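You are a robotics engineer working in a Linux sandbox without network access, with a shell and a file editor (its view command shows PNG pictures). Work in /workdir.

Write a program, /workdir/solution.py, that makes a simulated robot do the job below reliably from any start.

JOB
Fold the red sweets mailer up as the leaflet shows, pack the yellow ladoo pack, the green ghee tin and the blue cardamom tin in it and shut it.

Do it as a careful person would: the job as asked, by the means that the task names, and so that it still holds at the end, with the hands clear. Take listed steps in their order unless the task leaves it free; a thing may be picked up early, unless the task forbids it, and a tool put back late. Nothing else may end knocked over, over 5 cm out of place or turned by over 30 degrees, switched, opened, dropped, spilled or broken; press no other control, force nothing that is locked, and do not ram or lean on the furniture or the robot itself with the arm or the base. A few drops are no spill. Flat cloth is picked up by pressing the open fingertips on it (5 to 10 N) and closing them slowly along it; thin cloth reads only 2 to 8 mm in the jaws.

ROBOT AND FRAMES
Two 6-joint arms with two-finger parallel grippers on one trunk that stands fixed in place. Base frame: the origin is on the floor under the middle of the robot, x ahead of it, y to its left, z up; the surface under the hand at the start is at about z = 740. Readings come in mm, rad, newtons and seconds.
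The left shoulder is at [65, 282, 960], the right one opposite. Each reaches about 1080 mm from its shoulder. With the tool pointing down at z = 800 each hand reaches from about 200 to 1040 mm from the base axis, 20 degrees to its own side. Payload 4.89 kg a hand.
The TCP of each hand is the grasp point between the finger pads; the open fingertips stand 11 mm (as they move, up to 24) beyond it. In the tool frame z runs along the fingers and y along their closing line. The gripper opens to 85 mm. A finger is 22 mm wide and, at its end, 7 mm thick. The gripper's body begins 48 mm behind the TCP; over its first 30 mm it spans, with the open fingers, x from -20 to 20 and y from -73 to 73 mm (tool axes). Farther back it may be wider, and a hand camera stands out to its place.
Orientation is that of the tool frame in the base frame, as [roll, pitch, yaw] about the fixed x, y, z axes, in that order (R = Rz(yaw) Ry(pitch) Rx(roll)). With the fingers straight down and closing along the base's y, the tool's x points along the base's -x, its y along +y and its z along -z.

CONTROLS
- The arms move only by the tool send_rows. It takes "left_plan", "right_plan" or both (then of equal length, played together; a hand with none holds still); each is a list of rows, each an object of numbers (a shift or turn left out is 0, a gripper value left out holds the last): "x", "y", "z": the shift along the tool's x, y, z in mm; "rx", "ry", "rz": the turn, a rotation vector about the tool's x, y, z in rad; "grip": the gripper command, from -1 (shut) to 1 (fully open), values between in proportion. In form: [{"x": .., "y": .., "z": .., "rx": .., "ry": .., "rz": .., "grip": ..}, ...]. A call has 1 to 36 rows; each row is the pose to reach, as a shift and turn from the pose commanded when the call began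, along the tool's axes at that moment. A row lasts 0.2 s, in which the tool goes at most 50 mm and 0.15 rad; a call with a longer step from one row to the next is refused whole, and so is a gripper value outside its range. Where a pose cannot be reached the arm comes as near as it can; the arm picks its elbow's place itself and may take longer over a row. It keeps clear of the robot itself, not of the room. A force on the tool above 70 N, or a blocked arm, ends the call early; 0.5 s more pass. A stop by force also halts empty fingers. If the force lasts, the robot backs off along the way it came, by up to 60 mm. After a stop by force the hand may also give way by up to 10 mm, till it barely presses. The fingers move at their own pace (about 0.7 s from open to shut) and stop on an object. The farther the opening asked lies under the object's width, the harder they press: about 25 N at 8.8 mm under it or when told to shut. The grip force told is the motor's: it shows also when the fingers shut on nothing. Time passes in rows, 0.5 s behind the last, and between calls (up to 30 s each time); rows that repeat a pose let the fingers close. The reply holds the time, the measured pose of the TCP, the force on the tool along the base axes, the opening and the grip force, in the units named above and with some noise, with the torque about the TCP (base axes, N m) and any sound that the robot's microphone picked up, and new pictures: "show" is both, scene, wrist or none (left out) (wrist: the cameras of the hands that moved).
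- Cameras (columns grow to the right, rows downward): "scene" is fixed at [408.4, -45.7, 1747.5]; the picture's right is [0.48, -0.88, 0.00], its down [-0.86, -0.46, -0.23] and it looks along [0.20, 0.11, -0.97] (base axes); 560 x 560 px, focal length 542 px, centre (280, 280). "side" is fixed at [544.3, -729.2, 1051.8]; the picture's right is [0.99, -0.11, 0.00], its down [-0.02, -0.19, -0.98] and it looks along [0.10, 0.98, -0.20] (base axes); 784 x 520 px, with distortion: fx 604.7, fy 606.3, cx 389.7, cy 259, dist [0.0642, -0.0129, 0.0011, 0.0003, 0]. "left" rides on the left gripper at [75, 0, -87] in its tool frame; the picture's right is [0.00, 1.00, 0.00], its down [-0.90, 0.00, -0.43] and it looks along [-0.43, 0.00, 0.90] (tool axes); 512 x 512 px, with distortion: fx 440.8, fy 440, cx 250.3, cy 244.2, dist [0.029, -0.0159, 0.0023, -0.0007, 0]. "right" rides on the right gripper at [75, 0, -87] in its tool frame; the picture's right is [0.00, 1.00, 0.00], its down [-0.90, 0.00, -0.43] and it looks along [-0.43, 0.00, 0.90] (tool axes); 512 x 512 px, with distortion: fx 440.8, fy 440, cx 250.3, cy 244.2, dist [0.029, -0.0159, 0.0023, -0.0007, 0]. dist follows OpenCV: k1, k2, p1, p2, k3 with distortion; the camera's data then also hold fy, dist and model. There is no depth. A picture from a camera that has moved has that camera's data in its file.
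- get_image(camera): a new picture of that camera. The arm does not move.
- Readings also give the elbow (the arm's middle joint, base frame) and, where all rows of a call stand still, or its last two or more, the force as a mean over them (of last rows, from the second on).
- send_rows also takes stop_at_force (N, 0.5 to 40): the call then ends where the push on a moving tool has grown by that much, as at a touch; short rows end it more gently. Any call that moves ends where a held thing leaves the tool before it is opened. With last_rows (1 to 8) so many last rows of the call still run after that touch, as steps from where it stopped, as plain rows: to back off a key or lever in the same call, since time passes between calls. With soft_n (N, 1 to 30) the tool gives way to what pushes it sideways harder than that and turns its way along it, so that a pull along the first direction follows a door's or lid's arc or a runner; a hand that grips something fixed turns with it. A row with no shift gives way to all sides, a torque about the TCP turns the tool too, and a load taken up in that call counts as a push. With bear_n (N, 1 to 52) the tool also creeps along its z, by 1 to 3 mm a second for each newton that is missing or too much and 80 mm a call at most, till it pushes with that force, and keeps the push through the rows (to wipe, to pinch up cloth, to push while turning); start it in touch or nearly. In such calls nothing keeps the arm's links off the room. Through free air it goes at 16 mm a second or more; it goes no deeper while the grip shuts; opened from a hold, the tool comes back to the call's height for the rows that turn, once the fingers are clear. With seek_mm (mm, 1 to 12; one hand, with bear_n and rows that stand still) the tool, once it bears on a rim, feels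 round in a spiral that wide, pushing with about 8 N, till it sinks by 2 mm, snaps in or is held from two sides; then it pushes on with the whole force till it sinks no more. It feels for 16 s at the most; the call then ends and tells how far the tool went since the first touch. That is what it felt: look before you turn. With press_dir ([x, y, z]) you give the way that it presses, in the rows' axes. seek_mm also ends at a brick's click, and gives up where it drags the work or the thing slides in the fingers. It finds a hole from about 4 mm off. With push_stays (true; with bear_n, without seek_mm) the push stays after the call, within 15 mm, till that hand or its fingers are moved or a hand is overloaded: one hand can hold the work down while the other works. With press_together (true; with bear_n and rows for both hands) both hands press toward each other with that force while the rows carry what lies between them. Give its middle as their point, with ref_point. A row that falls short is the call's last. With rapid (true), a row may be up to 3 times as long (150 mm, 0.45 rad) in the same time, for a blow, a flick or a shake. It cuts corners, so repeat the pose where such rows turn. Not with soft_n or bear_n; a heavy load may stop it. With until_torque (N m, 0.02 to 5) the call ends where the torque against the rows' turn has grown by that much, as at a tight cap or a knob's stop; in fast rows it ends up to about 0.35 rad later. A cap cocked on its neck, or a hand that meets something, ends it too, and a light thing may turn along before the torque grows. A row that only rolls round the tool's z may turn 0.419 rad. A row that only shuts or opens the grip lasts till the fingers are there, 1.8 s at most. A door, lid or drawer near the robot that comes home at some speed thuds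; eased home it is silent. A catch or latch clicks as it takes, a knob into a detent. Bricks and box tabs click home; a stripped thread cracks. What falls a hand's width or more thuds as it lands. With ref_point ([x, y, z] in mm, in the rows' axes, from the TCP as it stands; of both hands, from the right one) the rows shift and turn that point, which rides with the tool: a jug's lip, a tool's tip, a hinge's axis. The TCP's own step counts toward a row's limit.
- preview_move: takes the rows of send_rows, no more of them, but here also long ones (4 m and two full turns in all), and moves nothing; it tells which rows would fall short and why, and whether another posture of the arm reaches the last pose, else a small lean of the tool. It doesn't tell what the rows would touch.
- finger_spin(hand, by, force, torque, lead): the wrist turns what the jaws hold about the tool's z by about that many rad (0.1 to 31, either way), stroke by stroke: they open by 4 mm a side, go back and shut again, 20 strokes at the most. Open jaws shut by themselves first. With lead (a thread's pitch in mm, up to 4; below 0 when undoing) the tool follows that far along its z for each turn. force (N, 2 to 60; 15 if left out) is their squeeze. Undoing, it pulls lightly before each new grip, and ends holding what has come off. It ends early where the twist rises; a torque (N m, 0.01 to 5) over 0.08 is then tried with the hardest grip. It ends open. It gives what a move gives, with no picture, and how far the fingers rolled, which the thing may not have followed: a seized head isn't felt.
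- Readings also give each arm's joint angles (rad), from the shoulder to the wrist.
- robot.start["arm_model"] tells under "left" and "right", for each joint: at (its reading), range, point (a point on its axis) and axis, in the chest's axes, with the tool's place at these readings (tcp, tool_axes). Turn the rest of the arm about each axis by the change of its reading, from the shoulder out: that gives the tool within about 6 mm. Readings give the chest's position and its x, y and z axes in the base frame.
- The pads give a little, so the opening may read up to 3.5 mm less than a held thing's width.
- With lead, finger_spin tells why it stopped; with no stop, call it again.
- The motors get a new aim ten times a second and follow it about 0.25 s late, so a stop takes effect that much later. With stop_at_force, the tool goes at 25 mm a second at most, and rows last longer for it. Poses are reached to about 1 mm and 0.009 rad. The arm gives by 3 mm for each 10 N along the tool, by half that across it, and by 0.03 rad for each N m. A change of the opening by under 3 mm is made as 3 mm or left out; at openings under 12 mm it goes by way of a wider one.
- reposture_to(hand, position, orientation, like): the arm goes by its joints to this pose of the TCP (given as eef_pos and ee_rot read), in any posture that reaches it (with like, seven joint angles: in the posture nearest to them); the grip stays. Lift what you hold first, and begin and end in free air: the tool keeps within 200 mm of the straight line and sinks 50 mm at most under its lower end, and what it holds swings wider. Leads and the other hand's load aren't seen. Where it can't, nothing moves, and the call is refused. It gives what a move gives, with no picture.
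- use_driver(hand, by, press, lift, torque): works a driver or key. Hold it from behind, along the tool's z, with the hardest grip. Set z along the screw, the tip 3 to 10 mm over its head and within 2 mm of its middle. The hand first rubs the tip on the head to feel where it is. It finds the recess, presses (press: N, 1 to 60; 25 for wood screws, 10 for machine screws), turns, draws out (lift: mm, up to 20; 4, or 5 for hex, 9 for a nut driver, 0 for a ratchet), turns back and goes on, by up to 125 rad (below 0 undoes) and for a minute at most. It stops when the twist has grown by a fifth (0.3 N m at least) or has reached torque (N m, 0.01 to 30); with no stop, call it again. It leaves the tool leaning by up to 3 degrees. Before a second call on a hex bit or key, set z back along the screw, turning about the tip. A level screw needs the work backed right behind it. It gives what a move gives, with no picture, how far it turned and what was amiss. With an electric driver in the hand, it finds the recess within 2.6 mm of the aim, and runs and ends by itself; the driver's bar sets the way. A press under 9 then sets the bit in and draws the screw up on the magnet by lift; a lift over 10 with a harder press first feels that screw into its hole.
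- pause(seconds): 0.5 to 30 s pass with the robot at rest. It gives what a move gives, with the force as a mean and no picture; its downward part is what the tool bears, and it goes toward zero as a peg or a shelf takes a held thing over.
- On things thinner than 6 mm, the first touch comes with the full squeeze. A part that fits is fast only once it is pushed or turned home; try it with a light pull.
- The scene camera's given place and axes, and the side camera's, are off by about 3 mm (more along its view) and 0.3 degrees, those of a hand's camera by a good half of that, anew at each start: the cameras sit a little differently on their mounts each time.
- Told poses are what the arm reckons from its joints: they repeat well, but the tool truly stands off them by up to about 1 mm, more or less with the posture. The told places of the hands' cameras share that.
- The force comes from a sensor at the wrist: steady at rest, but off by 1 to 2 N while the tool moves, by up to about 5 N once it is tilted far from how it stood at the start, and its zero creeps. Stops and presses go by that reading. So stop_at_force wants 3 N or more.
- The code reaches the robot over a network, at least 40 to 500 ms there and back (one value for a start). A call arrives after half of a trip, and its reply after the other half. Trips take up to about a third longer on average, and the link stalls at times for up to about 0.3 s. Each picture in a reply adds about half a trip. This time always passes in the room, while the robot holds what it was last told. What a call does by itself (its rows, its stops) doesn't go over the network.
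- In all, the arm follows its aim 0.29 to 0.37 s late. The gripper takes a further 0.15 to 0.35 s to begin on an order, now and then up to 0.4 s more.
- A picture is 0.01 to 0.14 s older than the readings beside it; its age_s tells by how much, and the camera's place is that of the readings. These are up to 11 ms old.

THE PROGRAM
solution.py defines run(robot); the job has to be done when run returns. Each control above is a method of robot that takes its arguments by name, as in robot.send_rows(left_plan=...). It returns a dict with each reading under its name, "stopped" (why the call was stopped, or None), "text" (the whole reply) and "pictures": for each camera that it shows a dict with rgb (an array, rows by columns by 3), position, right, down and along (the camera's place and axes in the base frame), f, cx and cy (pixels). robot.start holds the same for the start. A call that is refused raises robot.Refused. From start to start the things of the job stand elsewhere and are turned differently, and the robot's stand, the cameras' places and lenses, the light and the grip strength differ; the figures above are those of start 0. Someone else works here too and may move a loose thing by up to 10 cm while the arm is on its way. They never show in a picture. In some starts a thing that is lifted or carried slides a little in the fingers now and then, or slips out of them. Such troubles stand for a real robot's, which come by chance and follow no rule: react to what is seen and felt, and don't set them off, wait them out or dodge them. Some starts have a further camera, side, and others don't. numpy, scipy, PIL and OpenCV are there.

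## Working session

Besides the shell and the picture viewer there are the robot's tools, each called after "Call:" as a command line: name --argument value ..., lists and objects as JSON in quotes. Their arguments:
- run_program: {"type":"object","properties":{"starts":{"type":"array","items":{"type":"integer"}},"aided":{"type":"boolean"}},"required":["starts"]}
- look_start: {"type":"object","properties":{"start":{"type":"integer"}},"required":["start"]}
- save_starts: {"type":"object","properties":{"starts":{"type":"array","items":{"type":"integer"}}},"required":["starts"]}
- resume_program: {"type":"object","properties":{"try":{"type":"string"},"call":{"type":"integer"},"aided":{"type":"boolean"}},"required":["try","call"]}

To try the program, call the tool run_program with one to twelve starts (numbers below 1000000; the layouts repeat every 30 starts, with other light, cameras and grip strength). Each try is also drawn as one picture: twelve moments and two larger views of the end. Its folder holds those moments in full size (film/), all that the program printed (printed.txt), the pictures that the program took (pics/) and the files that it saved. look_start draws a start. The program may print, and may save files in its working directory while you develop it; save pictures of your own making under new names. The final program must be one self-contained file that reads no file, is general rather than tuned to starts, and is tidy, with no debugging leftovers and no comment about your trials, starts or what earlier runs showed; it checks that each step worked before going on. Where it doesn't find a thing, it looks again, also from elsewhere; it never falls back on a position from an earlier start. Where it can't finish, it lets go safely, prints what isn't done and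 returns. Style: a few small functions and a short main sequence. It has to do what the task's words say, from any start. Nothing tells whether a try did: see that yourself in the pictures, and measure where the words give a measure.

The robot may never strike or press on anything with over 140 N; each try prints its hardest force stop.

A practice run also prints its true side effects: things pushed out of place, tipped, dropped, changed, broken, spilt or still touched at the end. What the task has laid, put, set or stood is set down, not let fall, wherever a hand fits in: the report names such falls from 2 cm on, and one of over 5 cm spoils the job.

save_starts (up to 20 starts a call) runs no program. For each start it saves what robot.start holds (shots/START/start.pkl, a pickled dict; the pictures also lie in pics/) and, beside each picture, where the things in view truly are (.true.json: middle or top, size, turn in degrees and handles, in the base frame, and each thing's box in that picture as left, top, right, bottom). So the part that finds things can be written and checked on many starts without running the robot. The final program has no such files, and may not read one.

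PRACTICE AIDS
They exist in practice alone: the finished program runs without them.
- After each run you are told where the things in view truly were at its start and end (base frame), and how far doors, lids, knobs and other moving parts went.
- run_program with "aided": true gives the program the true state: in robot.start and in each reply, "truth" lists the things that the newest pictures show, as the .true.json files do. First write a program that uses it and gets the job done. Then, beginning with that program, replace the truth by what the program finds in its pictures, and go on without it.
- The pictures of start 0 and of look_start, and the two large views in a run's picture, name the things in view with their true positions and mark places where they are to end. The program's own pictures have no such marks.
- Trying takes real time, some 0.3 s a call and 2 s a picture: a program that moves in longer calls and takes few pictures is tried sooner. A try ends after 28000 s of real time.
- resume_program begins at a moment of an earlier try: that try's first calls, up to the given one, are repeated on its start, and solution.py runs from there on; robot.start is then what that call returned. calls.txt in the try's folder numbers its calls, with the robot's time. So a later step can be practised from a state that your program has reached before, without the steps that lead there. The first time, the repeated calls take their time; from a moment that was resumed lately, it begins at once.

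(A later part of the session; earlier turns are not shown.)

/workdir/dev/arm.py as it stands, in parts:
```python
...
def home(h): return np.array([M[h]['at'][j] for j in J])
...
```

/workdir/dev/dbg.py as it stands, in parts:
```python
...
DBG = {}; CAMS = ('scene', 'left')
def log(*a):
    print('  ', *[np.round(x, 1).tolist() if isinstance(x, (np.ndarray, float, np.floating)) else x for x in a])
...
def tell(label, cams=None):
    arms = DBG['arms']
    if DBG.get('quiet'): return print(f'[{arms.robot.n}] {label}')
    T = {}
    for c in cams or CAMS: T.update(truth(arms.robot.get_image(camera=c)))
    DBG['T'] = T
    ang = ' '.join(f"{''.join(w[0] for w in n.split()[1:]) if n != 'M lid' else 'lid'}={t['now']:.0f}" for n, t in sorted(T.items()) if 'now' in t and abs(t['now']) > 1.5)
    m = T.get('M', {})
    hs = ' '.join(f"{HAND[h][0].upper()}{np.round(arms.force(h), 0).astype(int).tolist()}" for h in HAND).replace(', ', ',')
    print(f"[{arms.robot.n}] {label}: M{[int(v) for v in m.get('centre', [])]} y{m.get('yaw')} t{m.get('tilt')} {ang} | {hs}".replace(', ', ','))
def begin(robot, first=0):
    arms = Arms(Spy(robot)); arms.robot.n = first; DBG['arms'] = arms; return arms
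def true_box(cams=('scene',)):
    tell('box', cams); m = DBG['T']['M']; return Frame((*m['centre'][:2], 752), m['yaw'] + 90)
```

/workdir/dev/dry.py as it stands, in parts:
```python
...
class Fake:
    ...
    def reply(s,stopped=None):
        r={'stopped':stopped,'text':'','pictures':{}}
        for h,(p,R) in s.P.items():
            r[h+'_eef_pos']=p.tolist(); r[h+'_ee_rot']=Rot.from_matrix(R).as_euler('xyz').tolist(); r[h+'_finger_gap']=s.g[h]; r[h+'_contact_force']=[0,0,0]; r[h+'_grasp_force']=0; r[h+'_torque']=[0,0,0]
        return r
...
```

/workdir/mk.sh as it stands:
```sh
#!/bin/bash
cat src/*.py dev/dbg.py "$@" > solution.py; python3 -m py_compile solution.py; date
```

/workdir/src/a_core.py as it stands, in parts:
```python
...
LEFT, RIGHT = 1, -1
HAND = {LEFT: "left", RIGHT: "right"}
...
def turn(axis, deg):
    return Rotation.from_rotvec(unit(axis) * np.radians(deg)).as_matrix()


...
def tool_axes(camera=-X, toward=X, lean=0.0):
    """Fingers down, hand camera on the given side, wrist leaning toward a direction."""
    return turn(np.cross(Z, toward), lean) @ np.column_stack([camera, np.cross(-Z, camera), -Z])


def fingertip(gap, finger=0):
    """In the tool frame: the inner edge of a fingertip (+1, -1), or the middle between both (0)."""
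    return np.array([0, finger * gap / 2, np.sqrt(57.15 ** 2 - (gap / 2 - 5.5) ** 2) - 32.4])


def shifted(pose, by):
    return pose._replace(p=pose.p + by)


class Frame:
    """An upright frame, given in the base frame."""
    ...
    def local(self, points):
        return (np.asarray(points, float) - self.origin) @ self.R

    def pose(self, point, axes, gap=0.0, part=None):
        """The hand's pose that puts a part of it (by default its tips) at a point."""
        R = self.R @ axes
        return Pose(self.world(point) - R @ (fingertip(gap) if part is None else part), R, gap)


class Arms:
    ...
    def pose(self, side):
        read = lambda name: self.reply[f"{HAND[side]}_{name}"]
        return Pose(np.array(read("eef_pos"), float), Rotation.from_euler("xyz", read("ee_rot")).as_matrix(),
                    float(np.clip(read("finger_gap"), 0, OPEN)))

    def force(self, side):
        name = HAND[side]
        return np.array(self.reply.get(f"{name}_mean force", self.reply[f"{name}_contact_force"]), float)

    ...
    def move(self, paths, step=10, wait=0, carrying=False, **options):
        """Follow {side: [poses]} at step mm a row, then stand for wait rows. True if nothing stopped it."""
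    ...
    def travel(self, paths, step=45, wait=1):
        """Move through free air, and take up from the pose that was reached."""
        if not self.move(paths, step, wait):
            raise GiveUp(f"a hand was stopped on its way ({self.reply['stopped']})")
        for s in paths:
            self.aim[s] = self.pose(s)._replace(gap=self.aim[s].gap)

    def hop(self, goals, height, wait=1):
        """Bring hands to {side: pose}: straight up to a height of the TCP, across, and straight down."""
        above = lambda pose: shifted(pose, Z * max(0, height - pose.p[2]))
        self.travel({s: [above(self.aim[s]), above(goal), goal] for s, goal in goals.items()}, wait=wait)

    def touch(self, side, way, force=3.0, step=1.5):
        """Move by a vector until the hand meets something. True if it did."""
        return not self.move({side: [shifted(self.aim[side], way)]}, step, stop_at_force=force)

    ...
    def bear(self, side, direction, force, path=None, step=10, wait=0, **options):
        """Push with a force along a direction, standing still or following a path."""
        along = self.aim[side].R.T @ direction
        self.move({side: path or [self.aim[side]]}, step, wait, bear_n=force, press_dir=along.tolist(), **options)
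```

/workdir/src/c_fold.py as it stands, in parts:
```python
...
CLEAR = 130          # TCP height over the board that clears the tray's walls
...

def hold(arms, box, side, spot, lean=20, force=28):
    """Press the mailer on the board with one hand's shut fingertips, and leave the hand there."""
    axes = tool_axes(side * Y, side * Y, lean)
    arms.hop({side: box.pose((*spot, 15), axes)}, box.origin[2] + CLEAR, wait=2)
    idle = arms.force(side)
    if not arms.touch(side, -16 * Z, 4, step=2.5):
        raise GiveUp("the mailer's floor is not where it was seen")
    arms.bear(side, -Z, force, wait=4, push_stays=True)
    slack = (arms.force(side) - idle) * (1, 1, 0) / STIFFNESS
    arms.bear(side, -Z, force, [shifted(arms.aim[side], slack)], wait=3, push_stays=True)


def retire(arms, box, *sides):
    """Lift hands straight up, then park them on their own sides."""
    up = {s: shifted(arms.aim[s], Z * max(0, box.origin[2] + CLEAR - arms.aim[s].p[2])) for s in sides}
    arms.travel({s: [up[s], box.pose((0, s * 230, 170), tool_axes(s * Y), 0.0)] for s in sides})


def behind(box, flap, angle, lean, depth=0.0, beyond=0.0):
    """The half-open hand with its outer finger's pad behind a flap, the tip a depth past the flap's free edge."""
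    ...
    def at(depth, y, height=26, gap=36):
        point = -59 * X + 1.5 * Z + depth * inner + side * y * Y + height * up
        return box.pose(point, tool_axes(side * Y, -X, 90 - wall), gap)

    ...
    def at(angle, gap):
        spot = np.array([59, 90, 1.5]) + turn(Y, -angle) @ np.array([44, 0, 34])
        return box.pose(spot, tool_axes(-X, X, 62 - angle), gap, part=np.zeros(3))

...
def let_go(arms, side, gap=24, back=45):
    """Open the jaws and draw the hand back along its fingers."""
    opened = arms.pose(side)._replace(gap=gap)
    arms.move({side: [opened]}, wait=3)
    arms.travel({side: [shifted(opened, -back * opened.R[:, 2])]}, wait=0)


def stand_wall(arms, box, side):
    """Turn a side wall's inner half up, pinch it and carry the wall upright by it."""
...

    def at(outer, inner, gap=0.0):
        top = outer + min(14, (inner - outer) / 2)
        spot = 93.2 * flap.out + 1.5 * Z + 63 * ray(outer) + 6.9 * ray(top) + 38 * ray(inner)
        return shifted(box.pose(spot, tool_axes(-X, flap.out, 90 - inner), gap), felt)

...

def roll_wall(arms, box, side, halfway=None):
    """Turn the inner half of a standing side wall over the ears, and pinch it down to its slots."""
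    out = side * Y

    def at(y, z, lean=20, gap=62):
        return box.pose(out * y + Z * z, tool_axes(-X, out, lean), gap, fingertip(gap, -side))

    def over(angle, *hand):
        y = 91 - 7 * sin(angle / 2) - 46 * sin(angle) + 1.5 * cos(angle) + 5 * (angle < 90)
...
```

View /workdir/v/m.png

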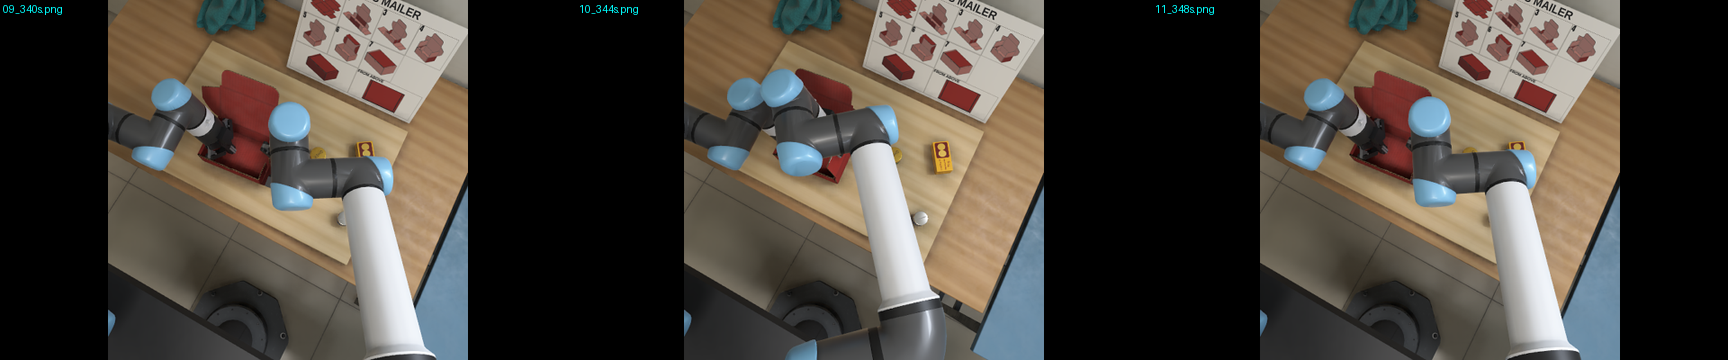

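```bash
cd /workdir; python3 - <<'E'
s=open('src/c_fold.py').read()
a=s.index('    def at(outer, inner, gap=0.0):'); b=s.index('def roll_wall(')
s=s[:a]+'''    def at(outer, gap=0.0, grip=36):
        inner = 66 + 0.45 * (outer - 10)
        spot = 93.2 * flap.out + 1.5 * Z + 63 * ray(outer) + 6.9 * ray(0.63 * outer + 0.37 * inner) + grip * ray(inner)
        return shifted(box.pose(spot, tool_axes(-X, flap.out, 90 - inner), gap), felt)

    arms.move({side: [shifted(behind(box, flap, a, 24, a / 3 + 3, -0.7), felt) for a in range(10, 61, 10)]}, step=12, wait=1)
    tell("hooked")
    arms.move({side: [at(10, 24, 37), at(10, 0, 37)]}, step=12, wait=4)
    log("gap", arms.pose(side).gap)
    tell("pinched")
    arms.move({side: [at(a) for a in range(16, 47, 6)]}, wait=1)
    tell("45")
    arms.move({side: [at(a) for a in range(52, 89, 6)]}, wait=1)
    tell("87")
    arms.move({side: [at(a) for a in (76, 64, 52)]}, wait=1)
    let_go(arms, side, 30, 40)


'''+s[b:]
open('src/c_fold.py','w').write(s)
E
cat > dev/m2.py <<'E'


def run(robot):
    globals()['CAMS'] = ('scene', 'right')
    arms = begin(robot, 226); box = true_box()
    stand_wall(arms, box, RIGHT)
    roll_wall(arms, box, RIGHT)
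    retire(arms, box, LEFT, RIGHT)
    tell('end', ('scene', 'side', 'left', 'right'))
E
sed -n 222,234p runs/033_start0/calls.txt | tr '\n' ';'; sed -i 's/    arms = begin(robot, 226); box = true_box()/    arms = begin(robot, 228); box = true_box()/' dev/m2.py; ./mk.sh dev/m2.py
```

```text
222 301.0 s get_image;223 306.8 s send_rows;224 309.8 s send_rows;225 311.5 s send_rows;226 313.3 s send_rows;227 314.8 s send_rows;228 319.4 s send_rows;229 320.7 s send_rows;230 322.1 s send_rows;231 323.4 s send_rows;232 327.6 s send_rows;233 327.7 s get_image;234 327.9 s get_image;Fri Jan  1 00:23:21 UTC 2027
```

Call:
resume_program --try "033_start0" --call 228 --aided true

```text
start 0: the program ran to its end; ended at 387 s after 57 calls; force stops 0; side effects: none; picture: runs/034_start0/film.png
truly, at the start (base frame, mm): red sweets mailer middle [600.0, 219.0, 753.0], turned -89.0 degrees; yellow ladoo pack middle [768.0, -110.0, 770.0], turned 34.0 degrees; red sweets mailer inside top [604.0, 219.0, 755.0], turned -89.0 degrees; green ghee tin middle [697.0, 12.0, 770.0], turned 160.0 degrees; blue cardamom tin middle [580.0, -134.0, 767.0], turned -45.0 degrees; red sweets mailer left front ear middle [508.0, 333.0, 753.0], turned to -0.0 degrees (shut 90.0, open 0.0); red sweets mailer front wall middle [509.0, 217.0, 753.0], turned to 0.0 degrees (shut 90.0, open 0.0); red sweets mailer left outer wall middle [597.0, 344.0, 753.0], turned to 0.0 degrees (shut 90.0, open 0.0); red sweets mailer left wall top middle [597.0, 378.0, 753.0], turned to -0.0 degrees (shut 90.0, open 0.0); red sweets mailer left inner wall middle [596.0, 413.0, 753.0], turned to -0.0 degrees (shut 90.0, open 0.0); red sweets mailer left back ear middle [687.0, 336.0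, 753.0], turned to 0.0 degrees (shut 90.0, open 0.0); red sweets mailer back wall middle [690.0, 220.0, 753.0], turned to -0.0 degrees (shut 90.0, open 0.0); red sweets mailer right front ear middle [512.0, 101.0, 753.0], turned to -0.0 degrees (shut 90.0, open 0.0); red sweets mailer right outer wall middle [602.0, 94.0, 753.0], turned to 0.0 degrees (shut 90.0, open 0.0); pale packing board middle [684.0, 145.0, 746.0], turned -89.0 degrees; red sweets mailer right inner wall middle [603.0, 24.0, 753.0], turned to -0.0 degrees (shut 90.0, open 0.0)
truly, at the end (base frame, mm): red sweets mailer middle [609.0, 217.0, 753.0], turned -84.0 degrees; yellow ladoo pack middle [768.0, -110.0, 770.0], turned 34.0 degrees; red sweets mailer inside top [613.0, 217.0, 755.0], turned -84.0 degrees; green ghee tin middle [707.0, 13.0, 770.0], turned 160.0 degrees; blue cardamom tin middle [580.0, -134.0, 767.0], turned -45.0 degrees; red sweets mailer right lid wing middle [701.0, 120.0, 871.0], turned to 0.0 degrees (shut 90.0, open 0.0); red sweets mailer left lid wing middle [680.0, 330.0, 871.0], turned to 0.0 degrees (shut 90.0, open 0.0); red sweets mailer right wall top middle [618.0, 127.0, 816.0], turned to 93.0 degrees (shut 90.0, open 0.0); red sweets mailer left wall top middle [601.0, 307.0, 816.0], turned to 92.6 degrees (shut 90.0, open 0.0); red sweets mailer right outer wall middle [619.0, 124.0, 785.0], turned to 89.6 degrees (shut 90.0, open 0.0); red sweets mailer left outer wall middle [600.0, 310.0, 785.0], turned to 89.6 degrees (shut 90.0, open 0.0); red sweets mailer right inner wall middle [618.0, 131.0, 785.0], turned to 86.3 degrees (shut 90.0, open 0.0); red sweets mailer left inner wall middle [601.0, 303.0, 785.0], turned to 86.8 degrees (shut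 90.0, open 0.0); red sweets mailer left back ear middle [634.0, 310.0, 784.0], turned to 89.5 degrees (shut 90.0, open 0.0); pale packing board middle [685.0, 145.0, 746.0], turned -89.0 degrees; red sweets mailer lid middle [690.0, 225.0, 870.0], turned to -20.7 degrees (shut 90.0, open 0.0)
truly, parts that move: red sweets mailer left front ear turns from 90 (shut) to 0 (open) degrees: -0 at the start, -0 to 89.5 on the way, 89.5 at the end; red sweets mailer front wall turns from 90 (shut) to 0 (open) degrees: 0 at the start, 0 to 89.3 on the way, 89.3 at the end; red sweets mailer left outer wall turns from 90 (shut) to 0 (open) degrees: 0 at the start, 0 to 89.6 on the way, 89.6 at the end; red sweets mailer left wall top turns from 90 (shut) to 0 (open) degrees: -0 at the start, -0 to 92.6 on the way, 92.6 at the end; red sweets mailer left inner wall turns from 90 (shut) to 0 (open) degrees: -0 at the start, -0 to 86.8 on the way, 86.8 at the end; red sweets mailer left back ear turns from 90 (shut) to 0 (open) degrees: 0 at the start, 0 to 89.5 on the way, 89.5 at the end; red sweets mailer back wall turns from 90 (shut) to 0 (open) degrees: -0 at the start, -0 to 89.2 on the way, 89.2 at the end; red sweets mailer right front ear turns from 90 (shut) to 0 (open) degrees: -0 at the start, -0 to 93.4 on the way, 89.7 at the end
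[229] box: M[609,217,753] y-84.0 t0 bw=86 fw=88 lbe=90 lfe=90 liw=87 low=90 lwt=93 rbe=88 | L[-4,1,27] R[-1,0,0]
   loosen 6.2 [-0.4, 3.6, 0.6]
[242] lifted: M[609,218,753] y-84.0 t0 bw=86 fw=88 lbe=90 lfe=90 liw=87 low=90 lwt=93 rbe=88 riw=26 rwt=24 | L[-1,0,28] R[-2,-6,3]
[246] loose: M[609,218,753] y-84.0 t0 bw=86 fw=88 lbe=90 lfe=90 liw=87 low=90 lwt=93 rfe=93 riw=8 rwt=7 | L[-1,0,28] R[-1,0,0]
[249] hooked: M[609,218,753] y-84.0 t0 bw=86 fw=88 lbe=90 lfe=90 liw=87 low=90 lwt=93 rbe=88 riw=23 row=11 rwt=21 | L[-1,0,29] R[-1,-2,0]
   gap 3.2
[252] pinched: M[609,218,753] y-84.0 t0 bw=86 fw=88 lbe=90 lfe=90 liw=87 low=90 lwt=93 rbe=88 riw=27 row=14 rwt=23 | L[-1,-1,28] R[-1,3,0]
[255] 45: M[609,217,753] y-85.0 t0 bw=86 fw=88 lbe=90 lfe=90 liw=87 low=90 lwt=93 riw=18 row=48 rwt=15 | L[-2,-1,29] R[1,4,-7]
[258] 87: M[609,217,755] y-84.0 t1 bw=86 fw=88 lbe=90 lfe=90 liw=87 low=90 lwt=93 riw=6 row=88 rwt=6 | L[-3,1,29] R[1,-1,-9]
[265] 80: M[609,217,753] y-84.0 t0 fw=88 lbe=90 lfe=90 liw=87 low=90 lwt=93 rbe=90 rfe=93 riw=29 row=90 rwt=48 | L[-1,-1,28] R[0,0,2]
[268] low: M[609,217,753] y-84.0 t0 fw=88 lbe=90 lfe=90 liw=87 low=90 lwt=93 rbe=90 rfe=93 riw=47 row=90 rwt=99 | L[-1,-1,28] R[-2,-4,5]
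   msg[269]: stopped in row 6 (right hand): the held thing left the tool; the commanded pose is now the measured one
   pinch 9.4
[272] pinched: M[609,217,753] y-84.0 t0 fw=88 lbe=90 lfe=90 liw=87 low=90 lwt=93 rbe=90 rfe=90 riw=109 row=90 rwt=71 | L[-1,-1,28] R[-1,2,0]
[275] let go: M[609,217,753] y-84.0 t0 fw=88 lbe=90 lfe=90 liw=87 low=90 lwt=93 rbe=90 rfe=90 riw=101 row=90 rwt=78 | L[-1,-1,28] R[-1,1,0]
   msg[277]: heard: click, click | stopped in row 6 (right hand): the force on the tool changed by as much as was asked; the commanded pose now lies on the row's line, as far along as the tool got
   ridge [0.0, -85.0, 64.8]
[280] pressed: M[609,217,753] y-84.0 t0 bw=89 fw=89 lbe=90 lfe=90 liw=87 low=90 rbe=90 rfe=90 riw=86 row=90 rwt=94 | L[0,-1,27] R[-5,0,18]
[285] end: M[609,217,753] y-84.0 t0 lbe=90 lfe=90 liw=87 low=90 lwt=93 lid=-21 rbe=90 rfe=90 riw=86 row=90 rwt=93 | L[0,0,0] R[-1,1,-1]
```

```bash
cd /workdir
python3 - <<'E'
s=open('src/c_fold.py').read()
s=s.replace("def at(outer, gap=0.0, grip=36):","def at(outer, gap=0.0, grip=33):")
open('src/c_fold.py','w').write(s)
open('src/d_pack.py','w').write('''

# ---------------------------------------------------------------- packing

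# A thing to pack: its width in the jaws, its height, its place in the tray and the side of the hand camera there.
Good = namedtuple("Good", "name width height place camera")
GOODS = (Good("yellow ladoo pack", 46, 36, (3, -3), -X),
         Good("green ghee tin", 46, 36, (0, 48.5), -Y),
         Good("blue cardamom tin", 40, 30, (0, -51.5), -Y))


def pack(arms, box, good, seen):
    """Take a thing by its top, and set it down at its place in the tray."""
    side, grip = RIGHT, good.height - 12
    tight, loose = good.width - 5, good.width + 7
    over = seen.pose(grip * Z, tool_axes(), good.width + 22, fingertip(good.width))
    arms.hop({side: over}, box.origin[2] + CLEAR, wait=2)
    arms.move({side: [over._replace(gap=tight)]}, wait=4)
    log("gap", arms.pose(side).gap, arms.reply["right_grasp_force"])
    down = box.pose((*good.place, 3 + grip), tool_axes(good.camera), tight, fingertip(good.width))
    arms.hop({side: shifted(down, 45 * Z)}, box.origin[2] + CLEAR)
    tell("over")
    arms.move({side: [shifted(down, 8 * Z)]}, step=10, wait=1)
    arms.touch(side, -12 * Z, 3, step=2)
    log("down", box.local(arms.pose(side).p) - Z * fingertip(good.width)[2], arms.force(side))
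    arms.move({side: [arms.aim[side]._replace(gap=loose)]}, wait=3)
    arms.travel({side: [shifted(arms.aim[side], 60 * Z)]}, step=20)
''')
E
cat > dev/m2.py <<'E'


def run(robot):
    globals()['CAMS'] = ('scene', 'right')
    arms = begin(robot, 285); box = true_box()
    known = {'yellow ladoo pack': ((768, -110, 752), 34), 'green ghee tin': ((707, 13, 752), 96), 'blue cardamom tin': ((580, -134, 752), 96)}
    for g in GOODS:
        pack(arms, box, g, Frame(*known[g.name])); tell('packed')
        t = DBG['T'].get(g.name); log(t and box.local(t['centre']), t and t['tilt'])
    retire(arms, box, RIGHT)
    tell('end', ('scene', 'side', 'left', 'right'))
E
./mk.sh dev/m2.py
```

```text
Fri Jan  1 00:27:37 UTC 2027
```

Call:
resume_program --try "034_start0" --call 285 --aided true

```text
start 0: the program ran to its end; ended at 438 s after 39 calls; force stops 0; side effects: none; picture: runs/035_start0/film.png
truly, at the start (base frame, mm): red sweets mailer middle [600.0, 219.0, 753.0], turned -89.0 degrees; yellow ladoo pack middle [768.0, -110.0, 770.0], turned 34.0 degrees; red sweets mailer inside top [604.0, 219.0, 755.0], turned -89.0 degrees; green ghee tin middle [697.0, 12.0, 770.0], turned 160.0 degrees; blue cardamom tin middle [580.0, -134.0, 767.0], turned -45.0 degrees; red sweets mailer left front ear middle [508.0, 333.0, 753.0], turned to -0.0 degrees (shut 90.0, open 0.0); red sweets mailer front wall middle [509.0, 217.0, 753.0], turned to 0.0 degrees (shut 90.0, open 0.0); red sweets mailer left outer wall middle [597.0, 344.0, 753.0], turned to 0.0 degrees (shut 90.0, open 0.0); red sweets mailer left wall top middle [597.0, 378.0, 753.0], turned to -0.0 degrees (shut 90.0, open 0.0); red sweets mailer left inner wall middle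 [596.0, 413.0, 753.0], turned to -0.0 degrees (shut 90.0, open 0.0); red sweets mailer left back ear middle [687.0, 336.0, 753.0], turned to 0.0 degrees (shut 90.0, open 0.0); red sweets mailer back wall middle [690.0, 220.0, 753.0], turned to -0.0 degrees (shut 90.0, open 0.0); red sweets mailer right front ear middle [512.0, 101.0, 753.0], turned to -0.0 degrees (shut 90.0, open 0.0); red sweets mailer right outer wall middle [602.0, 94.0, 753.0], turned to 0.0 degrees (shut 90.0, open 0.0); pale packing board middle [684.0, 145.0, 746.0], turned -89.0 degrees; red sweets mailer right inner wall middle [603.0, 24.0, 753.0], turned to -0.0 degrees (shut 90.0, open 0.0)
truly, at the end (base frame, mm): red sweets mailer middle [572.0, 304.0, 753.0], turned -73.0 degrees; yellow ladoo pack middle [593.0, 258.0, 778.0], turned 24.0 degrees; red sweets mailer inside top [576.0, 305.0, 755.0], turned -73.0 degrees; green ghee tin middle [607.0, 266.0, 819.0], turned 159.0 degrees; blue cardamom tin middle [614.0, 165.0, 767.0], turned -44.0 degrees; red sweets mailer left lid wing middle [621.0, 429.0, 870.0], turned to 0.0 degrees (shut 90.0, open 0.0); red sweets mailer left wall top middle [545.0, 390.0, 816.0], turned to 92.5 degrees (shut 90.0, open 0.0); red sweets mailer tuck flap middle [684.0, 338.0, 947.0], turned to -0.0 degrees (shut 90.0, open 0.0); red sweets mailer lid middle [652.0, 328.0, 869.0], turned to -22.6 degrees (shut 90.0, open 0.0); red sweets mailer left back ear middle [577.0, 400.0, 784.0], turned to 89.5 degrees (shut 90.0, open 0.0); red sweets mailer left outer wall middle [544.0, 393.0, 785.0], turned to 89.6 degrees (shut 90.0, open 0.0); red sweets mailer left inner wall middle [546.0, 386.0, 785.0], turned to 86.8 degrees (shut 90.0,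 open 0.0); red sweets mailer back wall middle [629.0, 321.0, 785.0], turned to 88.9 degrees (shut 90.0, open 0.0); red sweets mailer front wall middle [515.0, 286.0, 785.0], turned to 89.5 degrees (shut 90.0, open 0.0); red sweets mailer right lid wing middle [683.0, 228.0, 870.0], turned to 0.5 degrees (shut 90.0, open 0.0); red sweets mailer right wall top middle [599.0, 217.0, 816.0], turned to 93.2 degrees (shut 90.0, open 0.0)
truly, parts that move: red sweets mailer left front ear turns from 90 (shut) to 0 (open) degrees: -0 at the start, -0 to -0 on the way, -0 at the end; red sweets mailer front wall turns from 90 (shut) to 0 (open) degrees: 0 at the start, 0 to 89.5 on the way, 89.5 at the end; red sweets mailer left outer wall turns from 90 (shut) to 0 (open) degrees: 0 at the start, 0 to 89.6 on the way, 89.6 at the end; red sweets mailer left wall top turns from 90 (shut) to 0 (open) degrees: -0 at the start, -0 to 92.6 on the way, 92.5 at the end; red sweets mailer left inner wall turns from 90 (shut) to 0 (open) degrees: -0 at the start, -0 to 86.8 on the way, 86.8 at the end; red sweets mailer left back ear turns from 90 (shut) to 0 (open) degrees: 0 at the start, 0 to 89.5 on the way, 89.5 at the end; red sweets mailer back wall turns from 90 (shut) to 0 (open) degrees: -0 at the start, -0 to 89.3 on the way, 88.9 at the end; red sweets mailer right front ear turns from 90 (shut) to 0 (open) degrees: -0 at the start, -0 to 93.4 on the way, 89.5 at the end
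[286] box: M[609,217,753] y-84.0 t0 lbe=90 liw=87 low=90 lwt=93 rbe=90 rfe=90 riw=86 row=90 rwt=93 | L[0,0,0] R[-1,1,-1]
   gap 45.7 9.1
[291] over: M[573,298,753] y-71.0 t0 bw=89 fw=89 lwt=93 lid=-20 rbe=90 rfe=90 riw=86 row=90 rwt=93 | L[0,0,0] R[-3,-1,10]
   down [3.2, -0.6, 46.4] [-0.6, 0.0, 1.9]
[297] packed: M[573,298,753] y-71.0 t0 bw=89 lwt=92 lid=-20 rbe=90 rfe=90 riw=86 row=90 rwt=93 | L[0,0,1] R[-1,0,-1]
   [4.0, -0.4, 84.0] 3
   gap 44.6 19.1
[302] over: M[565,303,753] y-73.0 t0 bw=89 fw=89 lwt=92 lid=-21 rbe=90 rfe=90 riw=86 row=90 rwt=93 | L[0,0,0] R[-2,-1,3]
   down [-0.7, 49.9, 49.4] [-1.9, 1.3, 2.0]
[308] packed: M[572,304,753] y-73.0 t0 bw=89 fw=90 lid=-23 rbe=90 rfe=90 riw=86 row=90 rwt=93 | L[0,0,0] R[-1,0,-2]
   [3.1, 48.9, 67.0] 0
   gap 39.6 18.9
[313] over: M[572,304,753] y-73.0 t0 lwt=92 lid=-23 rbe=90 rfe=90 riw=86 row=90 rwt=93 | L[0,0,0] R[-2,1,-1]
   down [0.2, -52.4, 17.8] [-1.7, 0.2, 1.3]
[319] packed: M[572,304,753] y-73.0 t0 lwt=92 lid=-23 rbe=90 rfe=90 riw=86 row=90 rwt=93 | L[1,0,0] R[0,0,-2]
   [-0.5, -52.2, 15.0] 0
[324] end: M[572,304,753] y-73.0 t0 bw=89 fw=90 lbe=90 liw=87 low=90 lwt=92 lid=-23 rwt=93 | L[0,0,0] R[-1,1,-2]
```

```bash
cd /workdir; python3 - <<'E'
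s=open('src/d_pack.py').read()
s=s.replace('''    arms.hop({side: shifted(down, 45 * Z)}, box.origin[2] + CLEAR)
''','''    gate = box.pose((-15, -215, CLEAR), tool_axes(good.camera), tight, np.zeros(3))
    arms.hop({side: gate}, gate.p[2], wait=0)
    arms.hop({side: shifted(down, 45 * Z)}, gate.p[2])
''').replace('''    arms.travel({side: [shifted(arms.aim[side], 60 * Z)]}, step=20)
''','''    arms.travel({side: [shifted(arms.aim[side], 40 * Z)]}, step=20, wait=0)
    arms.hop({side: gate._replace(gap=loose)}, gate.p[2], wait=0)
''')
open('src/d_pack.py','w').write(s)
E
sed -i "s/pack(arms, box, g, Frame(\*known\[g.name\])); tell('packed')/pack(arms, box, g, Frame(*known[g.name])); box = true_box()/" dev/m2.py; ./mk.sh dev/m2.py
```

```text
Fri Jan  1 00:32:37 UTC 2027
```

Call:
resume_program --try "034_start0" --call 285 --aided true

```text
start 0: the program ran to its end; ended at 447 s after 42 calls; force stops 0; side effects: none; picture: runs/036_start0/film.png
truly, at the start (base frame, mm): red sweets mailer middle [600.0, 219.0, 753.0], turned -89.0 degrees; yellow ladoo pack middle [768.0, -110.0, 770.0], turned 34.0 degrees; red sweets mailer inside top [604.0, 219.0, 755.0], turned -89.0 degrees; green ghee tin middle [697.0, 12.0, 770.0], turned 160.0 degrees; blue cardamom tin middle [580.0, -134.0, 767.0], turned -45.0 degrees; red sweets mailer left front ear middle [508.0, 333.0, 753.0], turned to -0.0 degrees (shut 90.0, open 0.0); red sweets mailer front wall middle [509.0, 217.0, 753.0], turned to 0.0 degrees (shut 90.0, open 0.0); red sweets mailer left outer wall middle [597.0, 344.0, 753.0], turned to 0.0 degrees (shut 90.0, open 0.0); red sweets mailer left wall top middle [597.0, 378.0, 753.0], turned to -0.0 degrees (shut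 90.0, open 0.0); red sweets mailer left inner wall middle [596.0, 413.0, 753.0], turned to -0.0 degrees (shut 90.0, open 0.0); red sweets mailer left back ear middle [687.0, 336.0, 753.0], turned to 0.0 degrees (shut 90.0, open 0.0); red sweets mailer back wall middle [690.0, 220.0, 753.0], turned to -0.0 degrees (shut 90.0, open 0.0); red sweets mailer right front ear middle [512.0, 101.0, 753.0], turned to -0.0 degrees (shut 90.0, open 0.0); red sweets mailer right outer wall middle [602.0, 94.0, 753.0], turned to 0.0 degrees (shut 90.0, open 0.0); pale packing board middle [684.0, 145.0, 746.0], turned -89.0 degrees; red sweets mailer right inner wall middle [603.0, 24.0, 753.0], turned to -0.0 degrees (shut 90.0, open 0.0)
truly, at the end (base frame, mm): red sweets mailer middle [609.0, 217.0, 753.0], turned -84.0 degrees; yellow ladoo pack middle [613.0, 215.0, 773.0], turned 6.0 degrees; red sweets mailer inside top [613.0, 217.0, 755.0], turned -84.0 degrees; green ghee tin middle [603.0, 266.0, 773.0], turned 160.0 degrees; blue cardamom tin middle [614.0, 165.0, 770.0], turned -45.0 degrees; red sweets mailer left lid wing middle [680.0, 330.0, 871.0], turned to 0.0 degrees (shut 90.0, open 0.0); red sweets mailer right lid wing middle [700.0, 120.0, 871.0], turned to 0.0 degrees (shut 90.0, open 0.0); red sweets mailer left wall top middle [601.0, 307.0, 816.0], turned to 92.6 degrees (shut 90.0, open 0.0); red sweets mailer right wall top middle [618.0, 127.0, 816.0], turned to 93.0 degrees (shut 90.0, open 0.0); red sweets mailer left outer wall middle [600.0, 310.0, 785.0], turned to 89.6 degrees (shut 90.0, open 0.0); red sweets mailer left inner wall middle [601.0, 303.0, 785.0], turned to 86.8 degrees (shut 90.0, open 0.0); red sweets mailer left back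 ear middle [634.0, 310.0, 784.0], turned to 89.5 degrees (shut 90.0, open 0.0); red sweets mailer right outer wall middle [619.0, 124.0, 785.0], turned to 89.6 degrees (shut 90.0, open 0.0); red sweets mailer lid middle [690.0, 225.0, 870.0], turned to -20.7 degrees (shut 90.0, open 0.0); red sweets mailer tuck flap middle [721.0, 228.0, 949.0], turned to -0.0 degrees (shut 90.0, open 0.0); pale packing board middle [685.0, 145.0, 746.0], turned -89.0 degrees
truly, parts that move: red sweets mailer left front ear turns from 90 (shut) to 0 (open) degrees: -0 at the start, -0 to -0 on the way, -0 at the end; red sweets mailer front wall turns from 90 (shut) to 0 (open) degrees: 0 at the start, 0 to 89.4 on the way, 89.4 at the end; red sweets mailer left outer wall turns from 90 (shut) to 0 (open) degrees: 0 at the start, 0 to 89.6 on the way, 89.6 at the end; red sweets mailer left wall top turns from 90 (shut) to 0 (open) degrees: -0 at the start, -0 to 92.6 on the way, 92.6 at the end; red sweets mailer left inner wall turns from 90 (shut) to 0 (open) degrees: -0 at the start, -0 to 86.8 on the way, 86.8 at the end; red sweets mailer left back ear turns from 90 (shut) to 0 (open) degrees: 0 at the start, 0 to 89.5 on the way, 89.5 at the end; red sweets mailer back wall turns from 90 (shut) to 0 (open) degrees: -0 at the start, -0 to 89.2 on the way, 89.2 at the end; red sweets mailer right front ear turns from 90 (shut) to 0 (open) degrees: -0 at the start, -0 to 89.6 on the way, 89.6 at the end
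[286] box: M[609,217,753] y-84.0 t0 lbe=90 liw=87 low=90 lwt=93 lid=-21 riw=86 row=90 rwt=93 | L[0,0,0] R[-1,1,-1]
   gap 45.7 9.8
[292] over: M[609,217,753] y-84.0 t0 bw=89 fw=89 lbe=90 liw=87 low=90 lwt=93 lid=-21 riw=86 row=90 rwt=93 | L[0,0,0] R[-1,1,0]
   down [3.0, -2.6, 26.7] [-0.4, -0.2, -0.8]
[298] box: M[609,217,753] y-84.0 t0 lbe=90 liw=87 low=90 lwt=93 lid=-21 riw=86 row=90 rwt=93 | L[0,0,0] R[-1,1,-1]
   [3.8, -2.4, 21.0] 0
   gap 44.6 19.0
[304] over: M[609,217,753] y-84.0 t0 bw=89 fw=89 lbe=90 liw=87 low=90 lwt=93 lid=-21 riw=86 row=90 rwt=93 | L[0,0,0] R[-1,0,0]
   down [0.4, 48.3, 26.8] [-1.2, 0.5, 0.0]
[310] box: M[609,217,753] y-84.0 t0 lbe=90 liw=87 low=90 lwt=93 lid=-21 riw=86 row=90 rwt=93 | L[0,0,0] R[-1,0,-2]
   [-0.8, 49.4, 21.0] 0
   gap 39.6 18.4
[316] over: M[609,217,753] y-84.0 t0 bw=89 fw=89 liw=87 low=90 lwt=93 lid=-21 rbe=90 rfe=90 riw=86 row=90 rwt=93 | L[0,0,1] R[0,0,0]
   down [0.5, -51.5, 21.6] [-0.6, -0.3, 0.8]
[322] box: M[609,217,753] y-84.0 t0 liw=87 low=90 lwt=93 rbe=90 rfe=90 riw=86 row=90 rwt=93 | L[0,0,2] R[-1,0,-1]
   [-0.5, -52.2, 18.0] 0
[327] end: M[609,217,753] y-84.0 t0 lbe=90 liw=87 low=90 lwt=93 lid=-21 rbe=90 rfe=90 riw=86 row=90 rwt=93 | L[0,0,1] R[-1,0,-2]
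```

```bash
cd /workdir
python3 - <<'E'
s=open('src/c_fold.py').read()
s=s.replace('''def hold(arms, box, side, spot, lean=20, force=28):''','''def hold(arms, box, side, spot, lean=20, force=28, height=3):''').replace("box.pose((*spot, 15), axes)","box.pose((*spot, height + 12), axes)")
open('src/c_fold.py','w').write(s)
open('src/e_lid.py','w').write('''

# ---------------------------------------------------------------- shutting the lid

def on_lid(lid, point):
    """A point given for the upright lid (X outward, Z from its crease), with the lid turned forward by an angle."""
    return np.array([59.5, 0, 64.5]) + turn(Y, -lid) @ point


def on_tuck(lid, tuck, point):
    """The same for a point of the tuck flap."""
    return on_lid(lid, 114.6 * Z + turn(Y, -tuck) @ point)


def crease_wings(arms, box, lid=-18):
    """Pinch both wings from above and roll them forward together."""
    def at(side, angle, gap=0.0, height=72):
        ray = turn(Z, side * angle) @ (side * Y)
        return box.pose(on_lid(lid, side * 82 * Y + 36 * ray + height * Z), turn(Y, -lid) @ tool_axes(ray), gap)

    outside = {s: shifted(at(s, 0, 50, 115), box.R @ Y * s * 70) for s in HAND}
    arms.travel({s: [outside[s], at(s, 0, 50, 115), at(s, 0, 50)] for s in HAND}, step=30)
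    arms.move({s: [at(s, 0)] for s in HAND}, wait=4)
    log("gaps", arms.pose(LEFT).gap, arms.pose(RIGHT).gap)
    tell("pinched")
    arms.move({s: [at(s, a) for a in range(8, 81, 8)] for s in HAND}, wait=2)
    tell("80")
    arms.move({s: [at(s, a) for a in range(72, 39, -8)] + [at(s, 40, 24)] * 4 + [at(s, 40, 24, 115)] for s in HAND}, step=15)
    arms.travel({s: [outside[s]] for s in HAND}, wait=0)


def crease_tuck(arms, box, side=RIGHT):
    """Pinch the tuck flap and turn it forward about its crease."""
    def at(lid, tuck, gap=0.0, height=33):
        return box.pose(on_tuck(lid, tuck, side * 25 * Y + height * Z), turn(Y, -lid - tuck) @ tool_axes(side * Y), gap)

    above = at(-18, 0, 60, 75)
    arms.hop({side: above}, above.p[2], wait=0)
    arms.move({side: [at(-18, 0, 60)]}, step=20, wait=1)
    arms.move({side: [at(-18, 0)]}, wait=4)
    log("gap", arms.pose(side).gap)
    tell("pinched")
    arms.move({side: [at(-18 - 0.15 * a, a) for a in range(9, 109, 9)]}, step=15, wait=2)
    tell("108")
    arms.move({side: [at(*angles) for angles in np.linspace((-34, 108), (16, 55), 8)] + [at(8, 55)]}, step=15, wait=1)
    tell("forward")
    let_go(arms, side, 30, 45)


def sink_wings(arms, box, start=4, end=54):
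    """Squeeze both wings in between two fingertips, and lower the lid till they are inside the side walls."""
    def at(side, lid, wing, away=0):
        spot = side * (80.5 + away) * Y + 72 * Z + turn(Z, side * wing) @ np.array([1.5, side * 25, 0])
        return box.pose(on_lid(lid, spot), tool_axes(side * Y, side * Y, 25), 0.0, fingertip(0) - 11 * X)

    arms.hop({s: at(s, start, 30, 50) for s in HAND}, box.origin[2] + 170, wait=0)
    arms.move({s: [at(s, start, a) for a in range(30, 101, 10)] for s in HAND}, step=8, wait=2)
    tell("squeezed")
    arms.move({s: [at(s, a, 100) for a in np.linspace(start, 30, 6)] for s in HAND}, wait=2)
    tell("30")
    arms.move({s: [at(s, a, 100) for a in np.linspace(35, end, 5)] for s in HAND}, wait=2)
    tell("sunk")
    arms.travel({s: [at(s, end, 100, 45)] for s in HAND}, step=10)


def tuck_in(arms, box):
    """Lower the lid with one fingertip while another steers the tuck flap behind the front wall, and press the lid home."""
    def top(lid, reach=80):
        return box.pose(on_lid(lid, np.array([2.5, 25, reach])), tool_axes(Y, X + Y, 25))

    def flap(lid, tuck):
        lean = np.clip((lid + tuck - 45) / 2, 25, 60)
        return box.pose(on_tuck(lid, tuck, np.array([2, -25, 30])), tool_axes(-Y, -X, lean))

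    arms.hop({LEFT: top(28), RIGHT: flap(40, 25)}, box.origin[2] + 225, wait=0)
    arms.move({LEFT: [top(a) for a in (37, 46, 54)], RIGHT: [flap(a, 30) for a in (45, 50, 54)]}, wait=1)
    tell("lid 54")
    arms.move({RIGHT: [flap(54, a) for a in range(42, 115, 12)]}, step=6, wait=2)
    tell("tuck 114")
    arms.move({LEFT: [top(a) for a in (59, 64, 69)], RIGHT: [flap(a, 114) for a in (59, 64, 69)]}, step=6, wait=2)
    tell("69")
    arms.travel({RIGHT: [shifted(arms.aim[RIGHT], -50 * arms.aim[RIGHT].R[:, 2])]}, step=15)
    tell("R off")
    arms.move({LEFT: [top(a) for a in (75, 81, 87)]}, step=5, wait=1)
    tell("87")
    arms.bear(LEFT, -Z, 8, wait=8)
    tell("home")
''')
E
cat > dev/m2.py <<'E'


def run(robot):
    globals()['CAMS'] = ('scene', 'side'); DBG['only'] = ('lid', 'llw', 'rlw', 'tf', 'fw', 'bw')
    arms = begin(robot, 327); box = true_box()
    crease_wings(arms, box); box = true_box()
    hold(arms, box, LEFT, (-25, 81), 30, 20, 71)
    crease_tuck(arms, box); retire(arms, box, LEFT, RIGHT); box = true_box()
    sink_wings(arms, box); box = true_box()
    tuck_in(arms, box)
    retire(arms, box, LEFT, RIGHT)
    tell('end', ('scene', 'side', 'left', 'right'))
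E
python3 - <<'E'
s=open('/workdir/dev/dbg.py').read()
s=s.replace('''    m = T.get('M', {})
''','''    if DBG.get('only'): ang = ' '.join(a for a in ang.split() if a.split('=')[0] in DBG['only'])
    m = T.get('M', {})
''')
s=s.replace("m = DBG['T']['M']; return Frame","m = DBG['M'] = DBG['T'].get('M') or DBG['M']; return Frame").replace("def true_box(cams=('scene',)):","def true_box(cams=None):")
open('/workdir/dev/dbg.py','w').write(s)
E
./mk.sh dev/m2.py
```

```text
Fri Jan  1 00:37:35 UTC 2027
```

Call:
resume_program --try "036_start0" --call 327 --aided true

```text
start 0: the program ran to its end; ended at 527 s after 70 calls; force stops 0; side effects: none; picture: runs/037_start0/film.png
truly, at the start (base frame, mm): red sweets mailer middle [600.0, 219.0, 753.0], turned -89.0 degrees; yellow ladoo pack middle [768.0, -110.0, 770.0], turned 34.0 degrees; red sweets mailer inside top [604.0, 219.0, 755.0], turned -89.0 degrees; green ghee tin middle [697.0, 12.0, 770.0], turned 160.0 degrees; blue cardamom tin middle [580.0, -134.0, 767.0], turned -45.0 degrees; red sweets mailer left front ear middle [508.0, 333.0, 753.0], turned to -0.0 degrees (shut 90.0, open 0.0); red sweets mailer front wall middle [509.0, 217.0, 753.0], turned to 0.0 degrees (shut 90.0, open 0.0); red sweets mailer left outer wall middle [597.0, 344.0, 753.0], turned to 0.0 degrees (shut 90.0, open 0.0); red sweets mailer left wall top middle [597.0, 378.0, 753.0], turned to -0.0 degrees (shut 90.0, open 0.0); red sweets mailer left inner wall middle [596.0, 413.0, 753.0], turned to -0.0 degrees (shut 90.0, open 0.0); red sweets mailer left back ear middle [687.0, 336.0, 753.0], turned to 0.0 degrees (shut 90.0, open 0.0); red sweets mailer back wall middle [690.0, 220.0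, 753.0], turned to -0.0 degrees (shut 90.0, open 0.0); red sweets mailer right front ear middle [512.0, 101.0, 753.0], turned to -0.0 degrees (shut 90.0, open 0.0); red sweets mailer right outer wall middle [602.0, 94.0, 753.0], turned to 0.0 degrees (shut 90.0, open 0.0); pale packing board middle [684.0, 145.0, 746.0], turned -89.0 degrees; red sweets mailer right inner wall middle [603.0, 24.0, 753.0], turned to -0.0 degrees (shut 90.0, open 0.0)
truly, at the end (base frame, mm): red sweets mailer middle [594.0, 202.0, 753.0], turned -81.0 degrees; yellow ladoo pack middle [596.0, 199.0, 773.0], turned 9.0 degrees; red sweets mailer inside top [598.0, 203.0, 755.0], turned -81.0 degrees; green ghee tin middle [582.0, 251.0, 773.0], turned 164.0 degrees; blue cardamom tin middle [600.0, 148.0, 770.0], turned -42.0 degrees; red sweets mailer left lid wing middle [660.0, 319.0, 870.0], turned to -1.2 degrees (shut 90.0, open 0.0); red sweets mailer right lid wing middle [692.0, 111.0, 870.0], turned to -0.5 degrees (shut 90.0, open 0.0); red sweets mailer left wall top middle [580.0, 291.0, 816.0], turned to 92.3 degrees (shut 90.0, open 0.0); red sweets mailer right wall top middle [608.0, 113.0, 816.0], turned to 92.7 degrees (shut 90.0, open 0.0); red sweets mailer left outer wall middle [580.0, 295.0, 785.0], turned to 89.6 degrees (shut 90.0, open 0.0); red sweets mailer right outer wall middle [609.0, 110.0, 785.0], turned to 89.6 degrees (shut 90.0, open 0.0); red sweets mailer left inner wall middle [581.0, 287.0, 785.0], turned to 87.0 degrees (shut 90.0, open 0.0); red sweets mailer left back ear middle [613.0, 296.0, 784.0], turned to 89.5 degrees (shut 90.0, open 0.0); red sweets mailer lid middle [675.0, 215.0, 869.0], turned to -22.2 degrees (shut 90.0,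 open 0.0); red sweets mailer tuck flap middle [708.0, 220.0, 948.0], turned to -0.0 degrees (shut 90.0, open 0.0); pale packing board middle [685.0, 145.0, 746.0], turned -89.0 degrees
truly, parts that move: red sweets mailer left front ear turns from 90 (shut) to 0 (open) degrees: -0 at the start, -0 to -0 on the way, -0 at the end; red sweets mailer front wall turns from 90 (shut) to 0 (open) degrees: 0 at the start, 0 to 89.5 on the way, 89.5 at the end; red sweets mailer left outer wall turns from 90 (shut) to 0 (open) degrees: 0 at the start, 0 to 89.6 on the way, 89.6 at the end; red sweets mailer left wall top turns from 90 (shut) to 0 (open) degrees: -0 at the start, -0 to 92.6 on the way, 92.3 at the end; red sweets mailer left inner wall turns from 90 (shut) to 0 (open) degrees: -0 at the start, -0 to 87 on the way, 87 at the end; red sweets mailer left back ear turns from 90 (shut) to 0 (open) degrees: 0 at the start, 0 to 89.5 on the way, 89.5 at the end; red sweets mailer back wall turns from 90 (shut) to 0 (open) degrees: -0 at the start, -0 to 90.3 on the way, 89.3 at the end; red sweets mailer right front ear turns from 90 (shut) to 0 (open) degrees: -0 at the start, -0 to -0 on the way, -0 at the end
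[329] box: M[609,217,753] y-84.0 t0 lid=-21 | L[0,0,1] R[0,0,-1]
   msg[330]: right hand out of reach, approached as far as the arm can: row 5 (row 5: joint 3 at its end (1 is at the shoulder); short by 8.0 mm and 0.0 rad)
   msg[331]: right hand out of reach, approached as far as the arm can: row 7 (row 7: joint 3 at its end (1 is at the shoulder); short by 10.0 mm and 0.0 rad)
   gaps 0.0 0.0
[333] pinched: M[593,204,753] y-81.0 t0 llw=-6 lid=-38 | L[2,2,10] R[0,1,-1]
[336] 80: M[591,199,753] y-79.0 t0 bw=90 lid=-23 | L[0,0,1] R[0,0,-1]
   msg[337]: right hand out of reach, approached as far as the arm can: row 12 (row 12: joint 3 at its end (1 is at the shoulder); short by 15.0 mm and 0.0 rad)
[340] box: M[594,202,753] y-81.0 t0 lid=-22 | L[-1,-1,1] R[-1,0,-1]
   msg[345]: right hand out of reach, approached as far as the arm can: row 2 (row 2: joint 3 at its end (1 is at the shoulder); short by 10.0 mm and 0.0 rad)
   msg[346]: right hand out of reach, approached as far as the arm can: row 1 (row 1: joint 3 at its end (1 is at the shoulder); short by 10.0 mm and 0.0 rad)
   gap 0.0
[349] pinched: M[594,202,753] y-81.0 t0 bw=89 fw=90 lid=-22 | L[-2,0,21] R[-1,0,-2]
[352] 108: M[594,202,753] y-81.0 t0 bw=89 fw=90 lid=-22 | L[-2,0,20] R[-1,-1,2]
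[355] forward: M[594,202,753] y-81.0 t0 bw=89 fw=90 lid=-22 | L[-2,0,21] R[-1,-1,1]
[360] box: M[594,202,753] y-81.0 t0 lid=-22 | L[0,0,0] R[-1,0,-1]
[364] squeezed: M[594,202,753] y-81.0 t0 lid=-22 | L[0,0,2] R[-1,0,-1]
[367] 30: M[594,202,753] y-81.0 t0 bw=89 lid=-22 | L[0,0,2] R[0,0,0]
[370] sunk: M[594,202,753] y-81.0 t0 fw=90 lid=-22 | L[0,0,2] R[0,0,0]
[373] box: M[594,202,753] y-81.0 t0 fw=90 lid=-22 | L[-1,0,2] R[-1,1,-1]
[377] lid 54: M[594,202,753] y-81.0 t0 bw=89 fw=90 lid=-22 | L[0,0,2] R[0,1,0]
[380] tuck 114: M[594,202,753] y-81.0 t0 bw=89 fw=90 lid=-22 | L[0,0,2] R[-1,0,0]
[383] 69: M[594,202,753] y-81.0 t0 bw=89 fw=90 lid=-22 | L[0,0,2] R[-1,0,1]
[386] R off: M[594,202,753] y-81.0 t0 bw=89 fw=90 lid=-22 | L[0,0,3] R[0,-1,-1]
[389] 87: M[594,202,753] y-81.0 t0 bw=89 fw=90 lid=-22 | L[0,0,3] R[0,-1,-1]
[392] home: M[594,202,753] y-81.0 t0 bw=89 fw=90 lid=-22 | L[0,0,2] R[0,-1,-1]
[397] end: M[594,202,753] y-81.0 t0 lid=-22 | L[0,-1,1] R[-2,0,-1]
```

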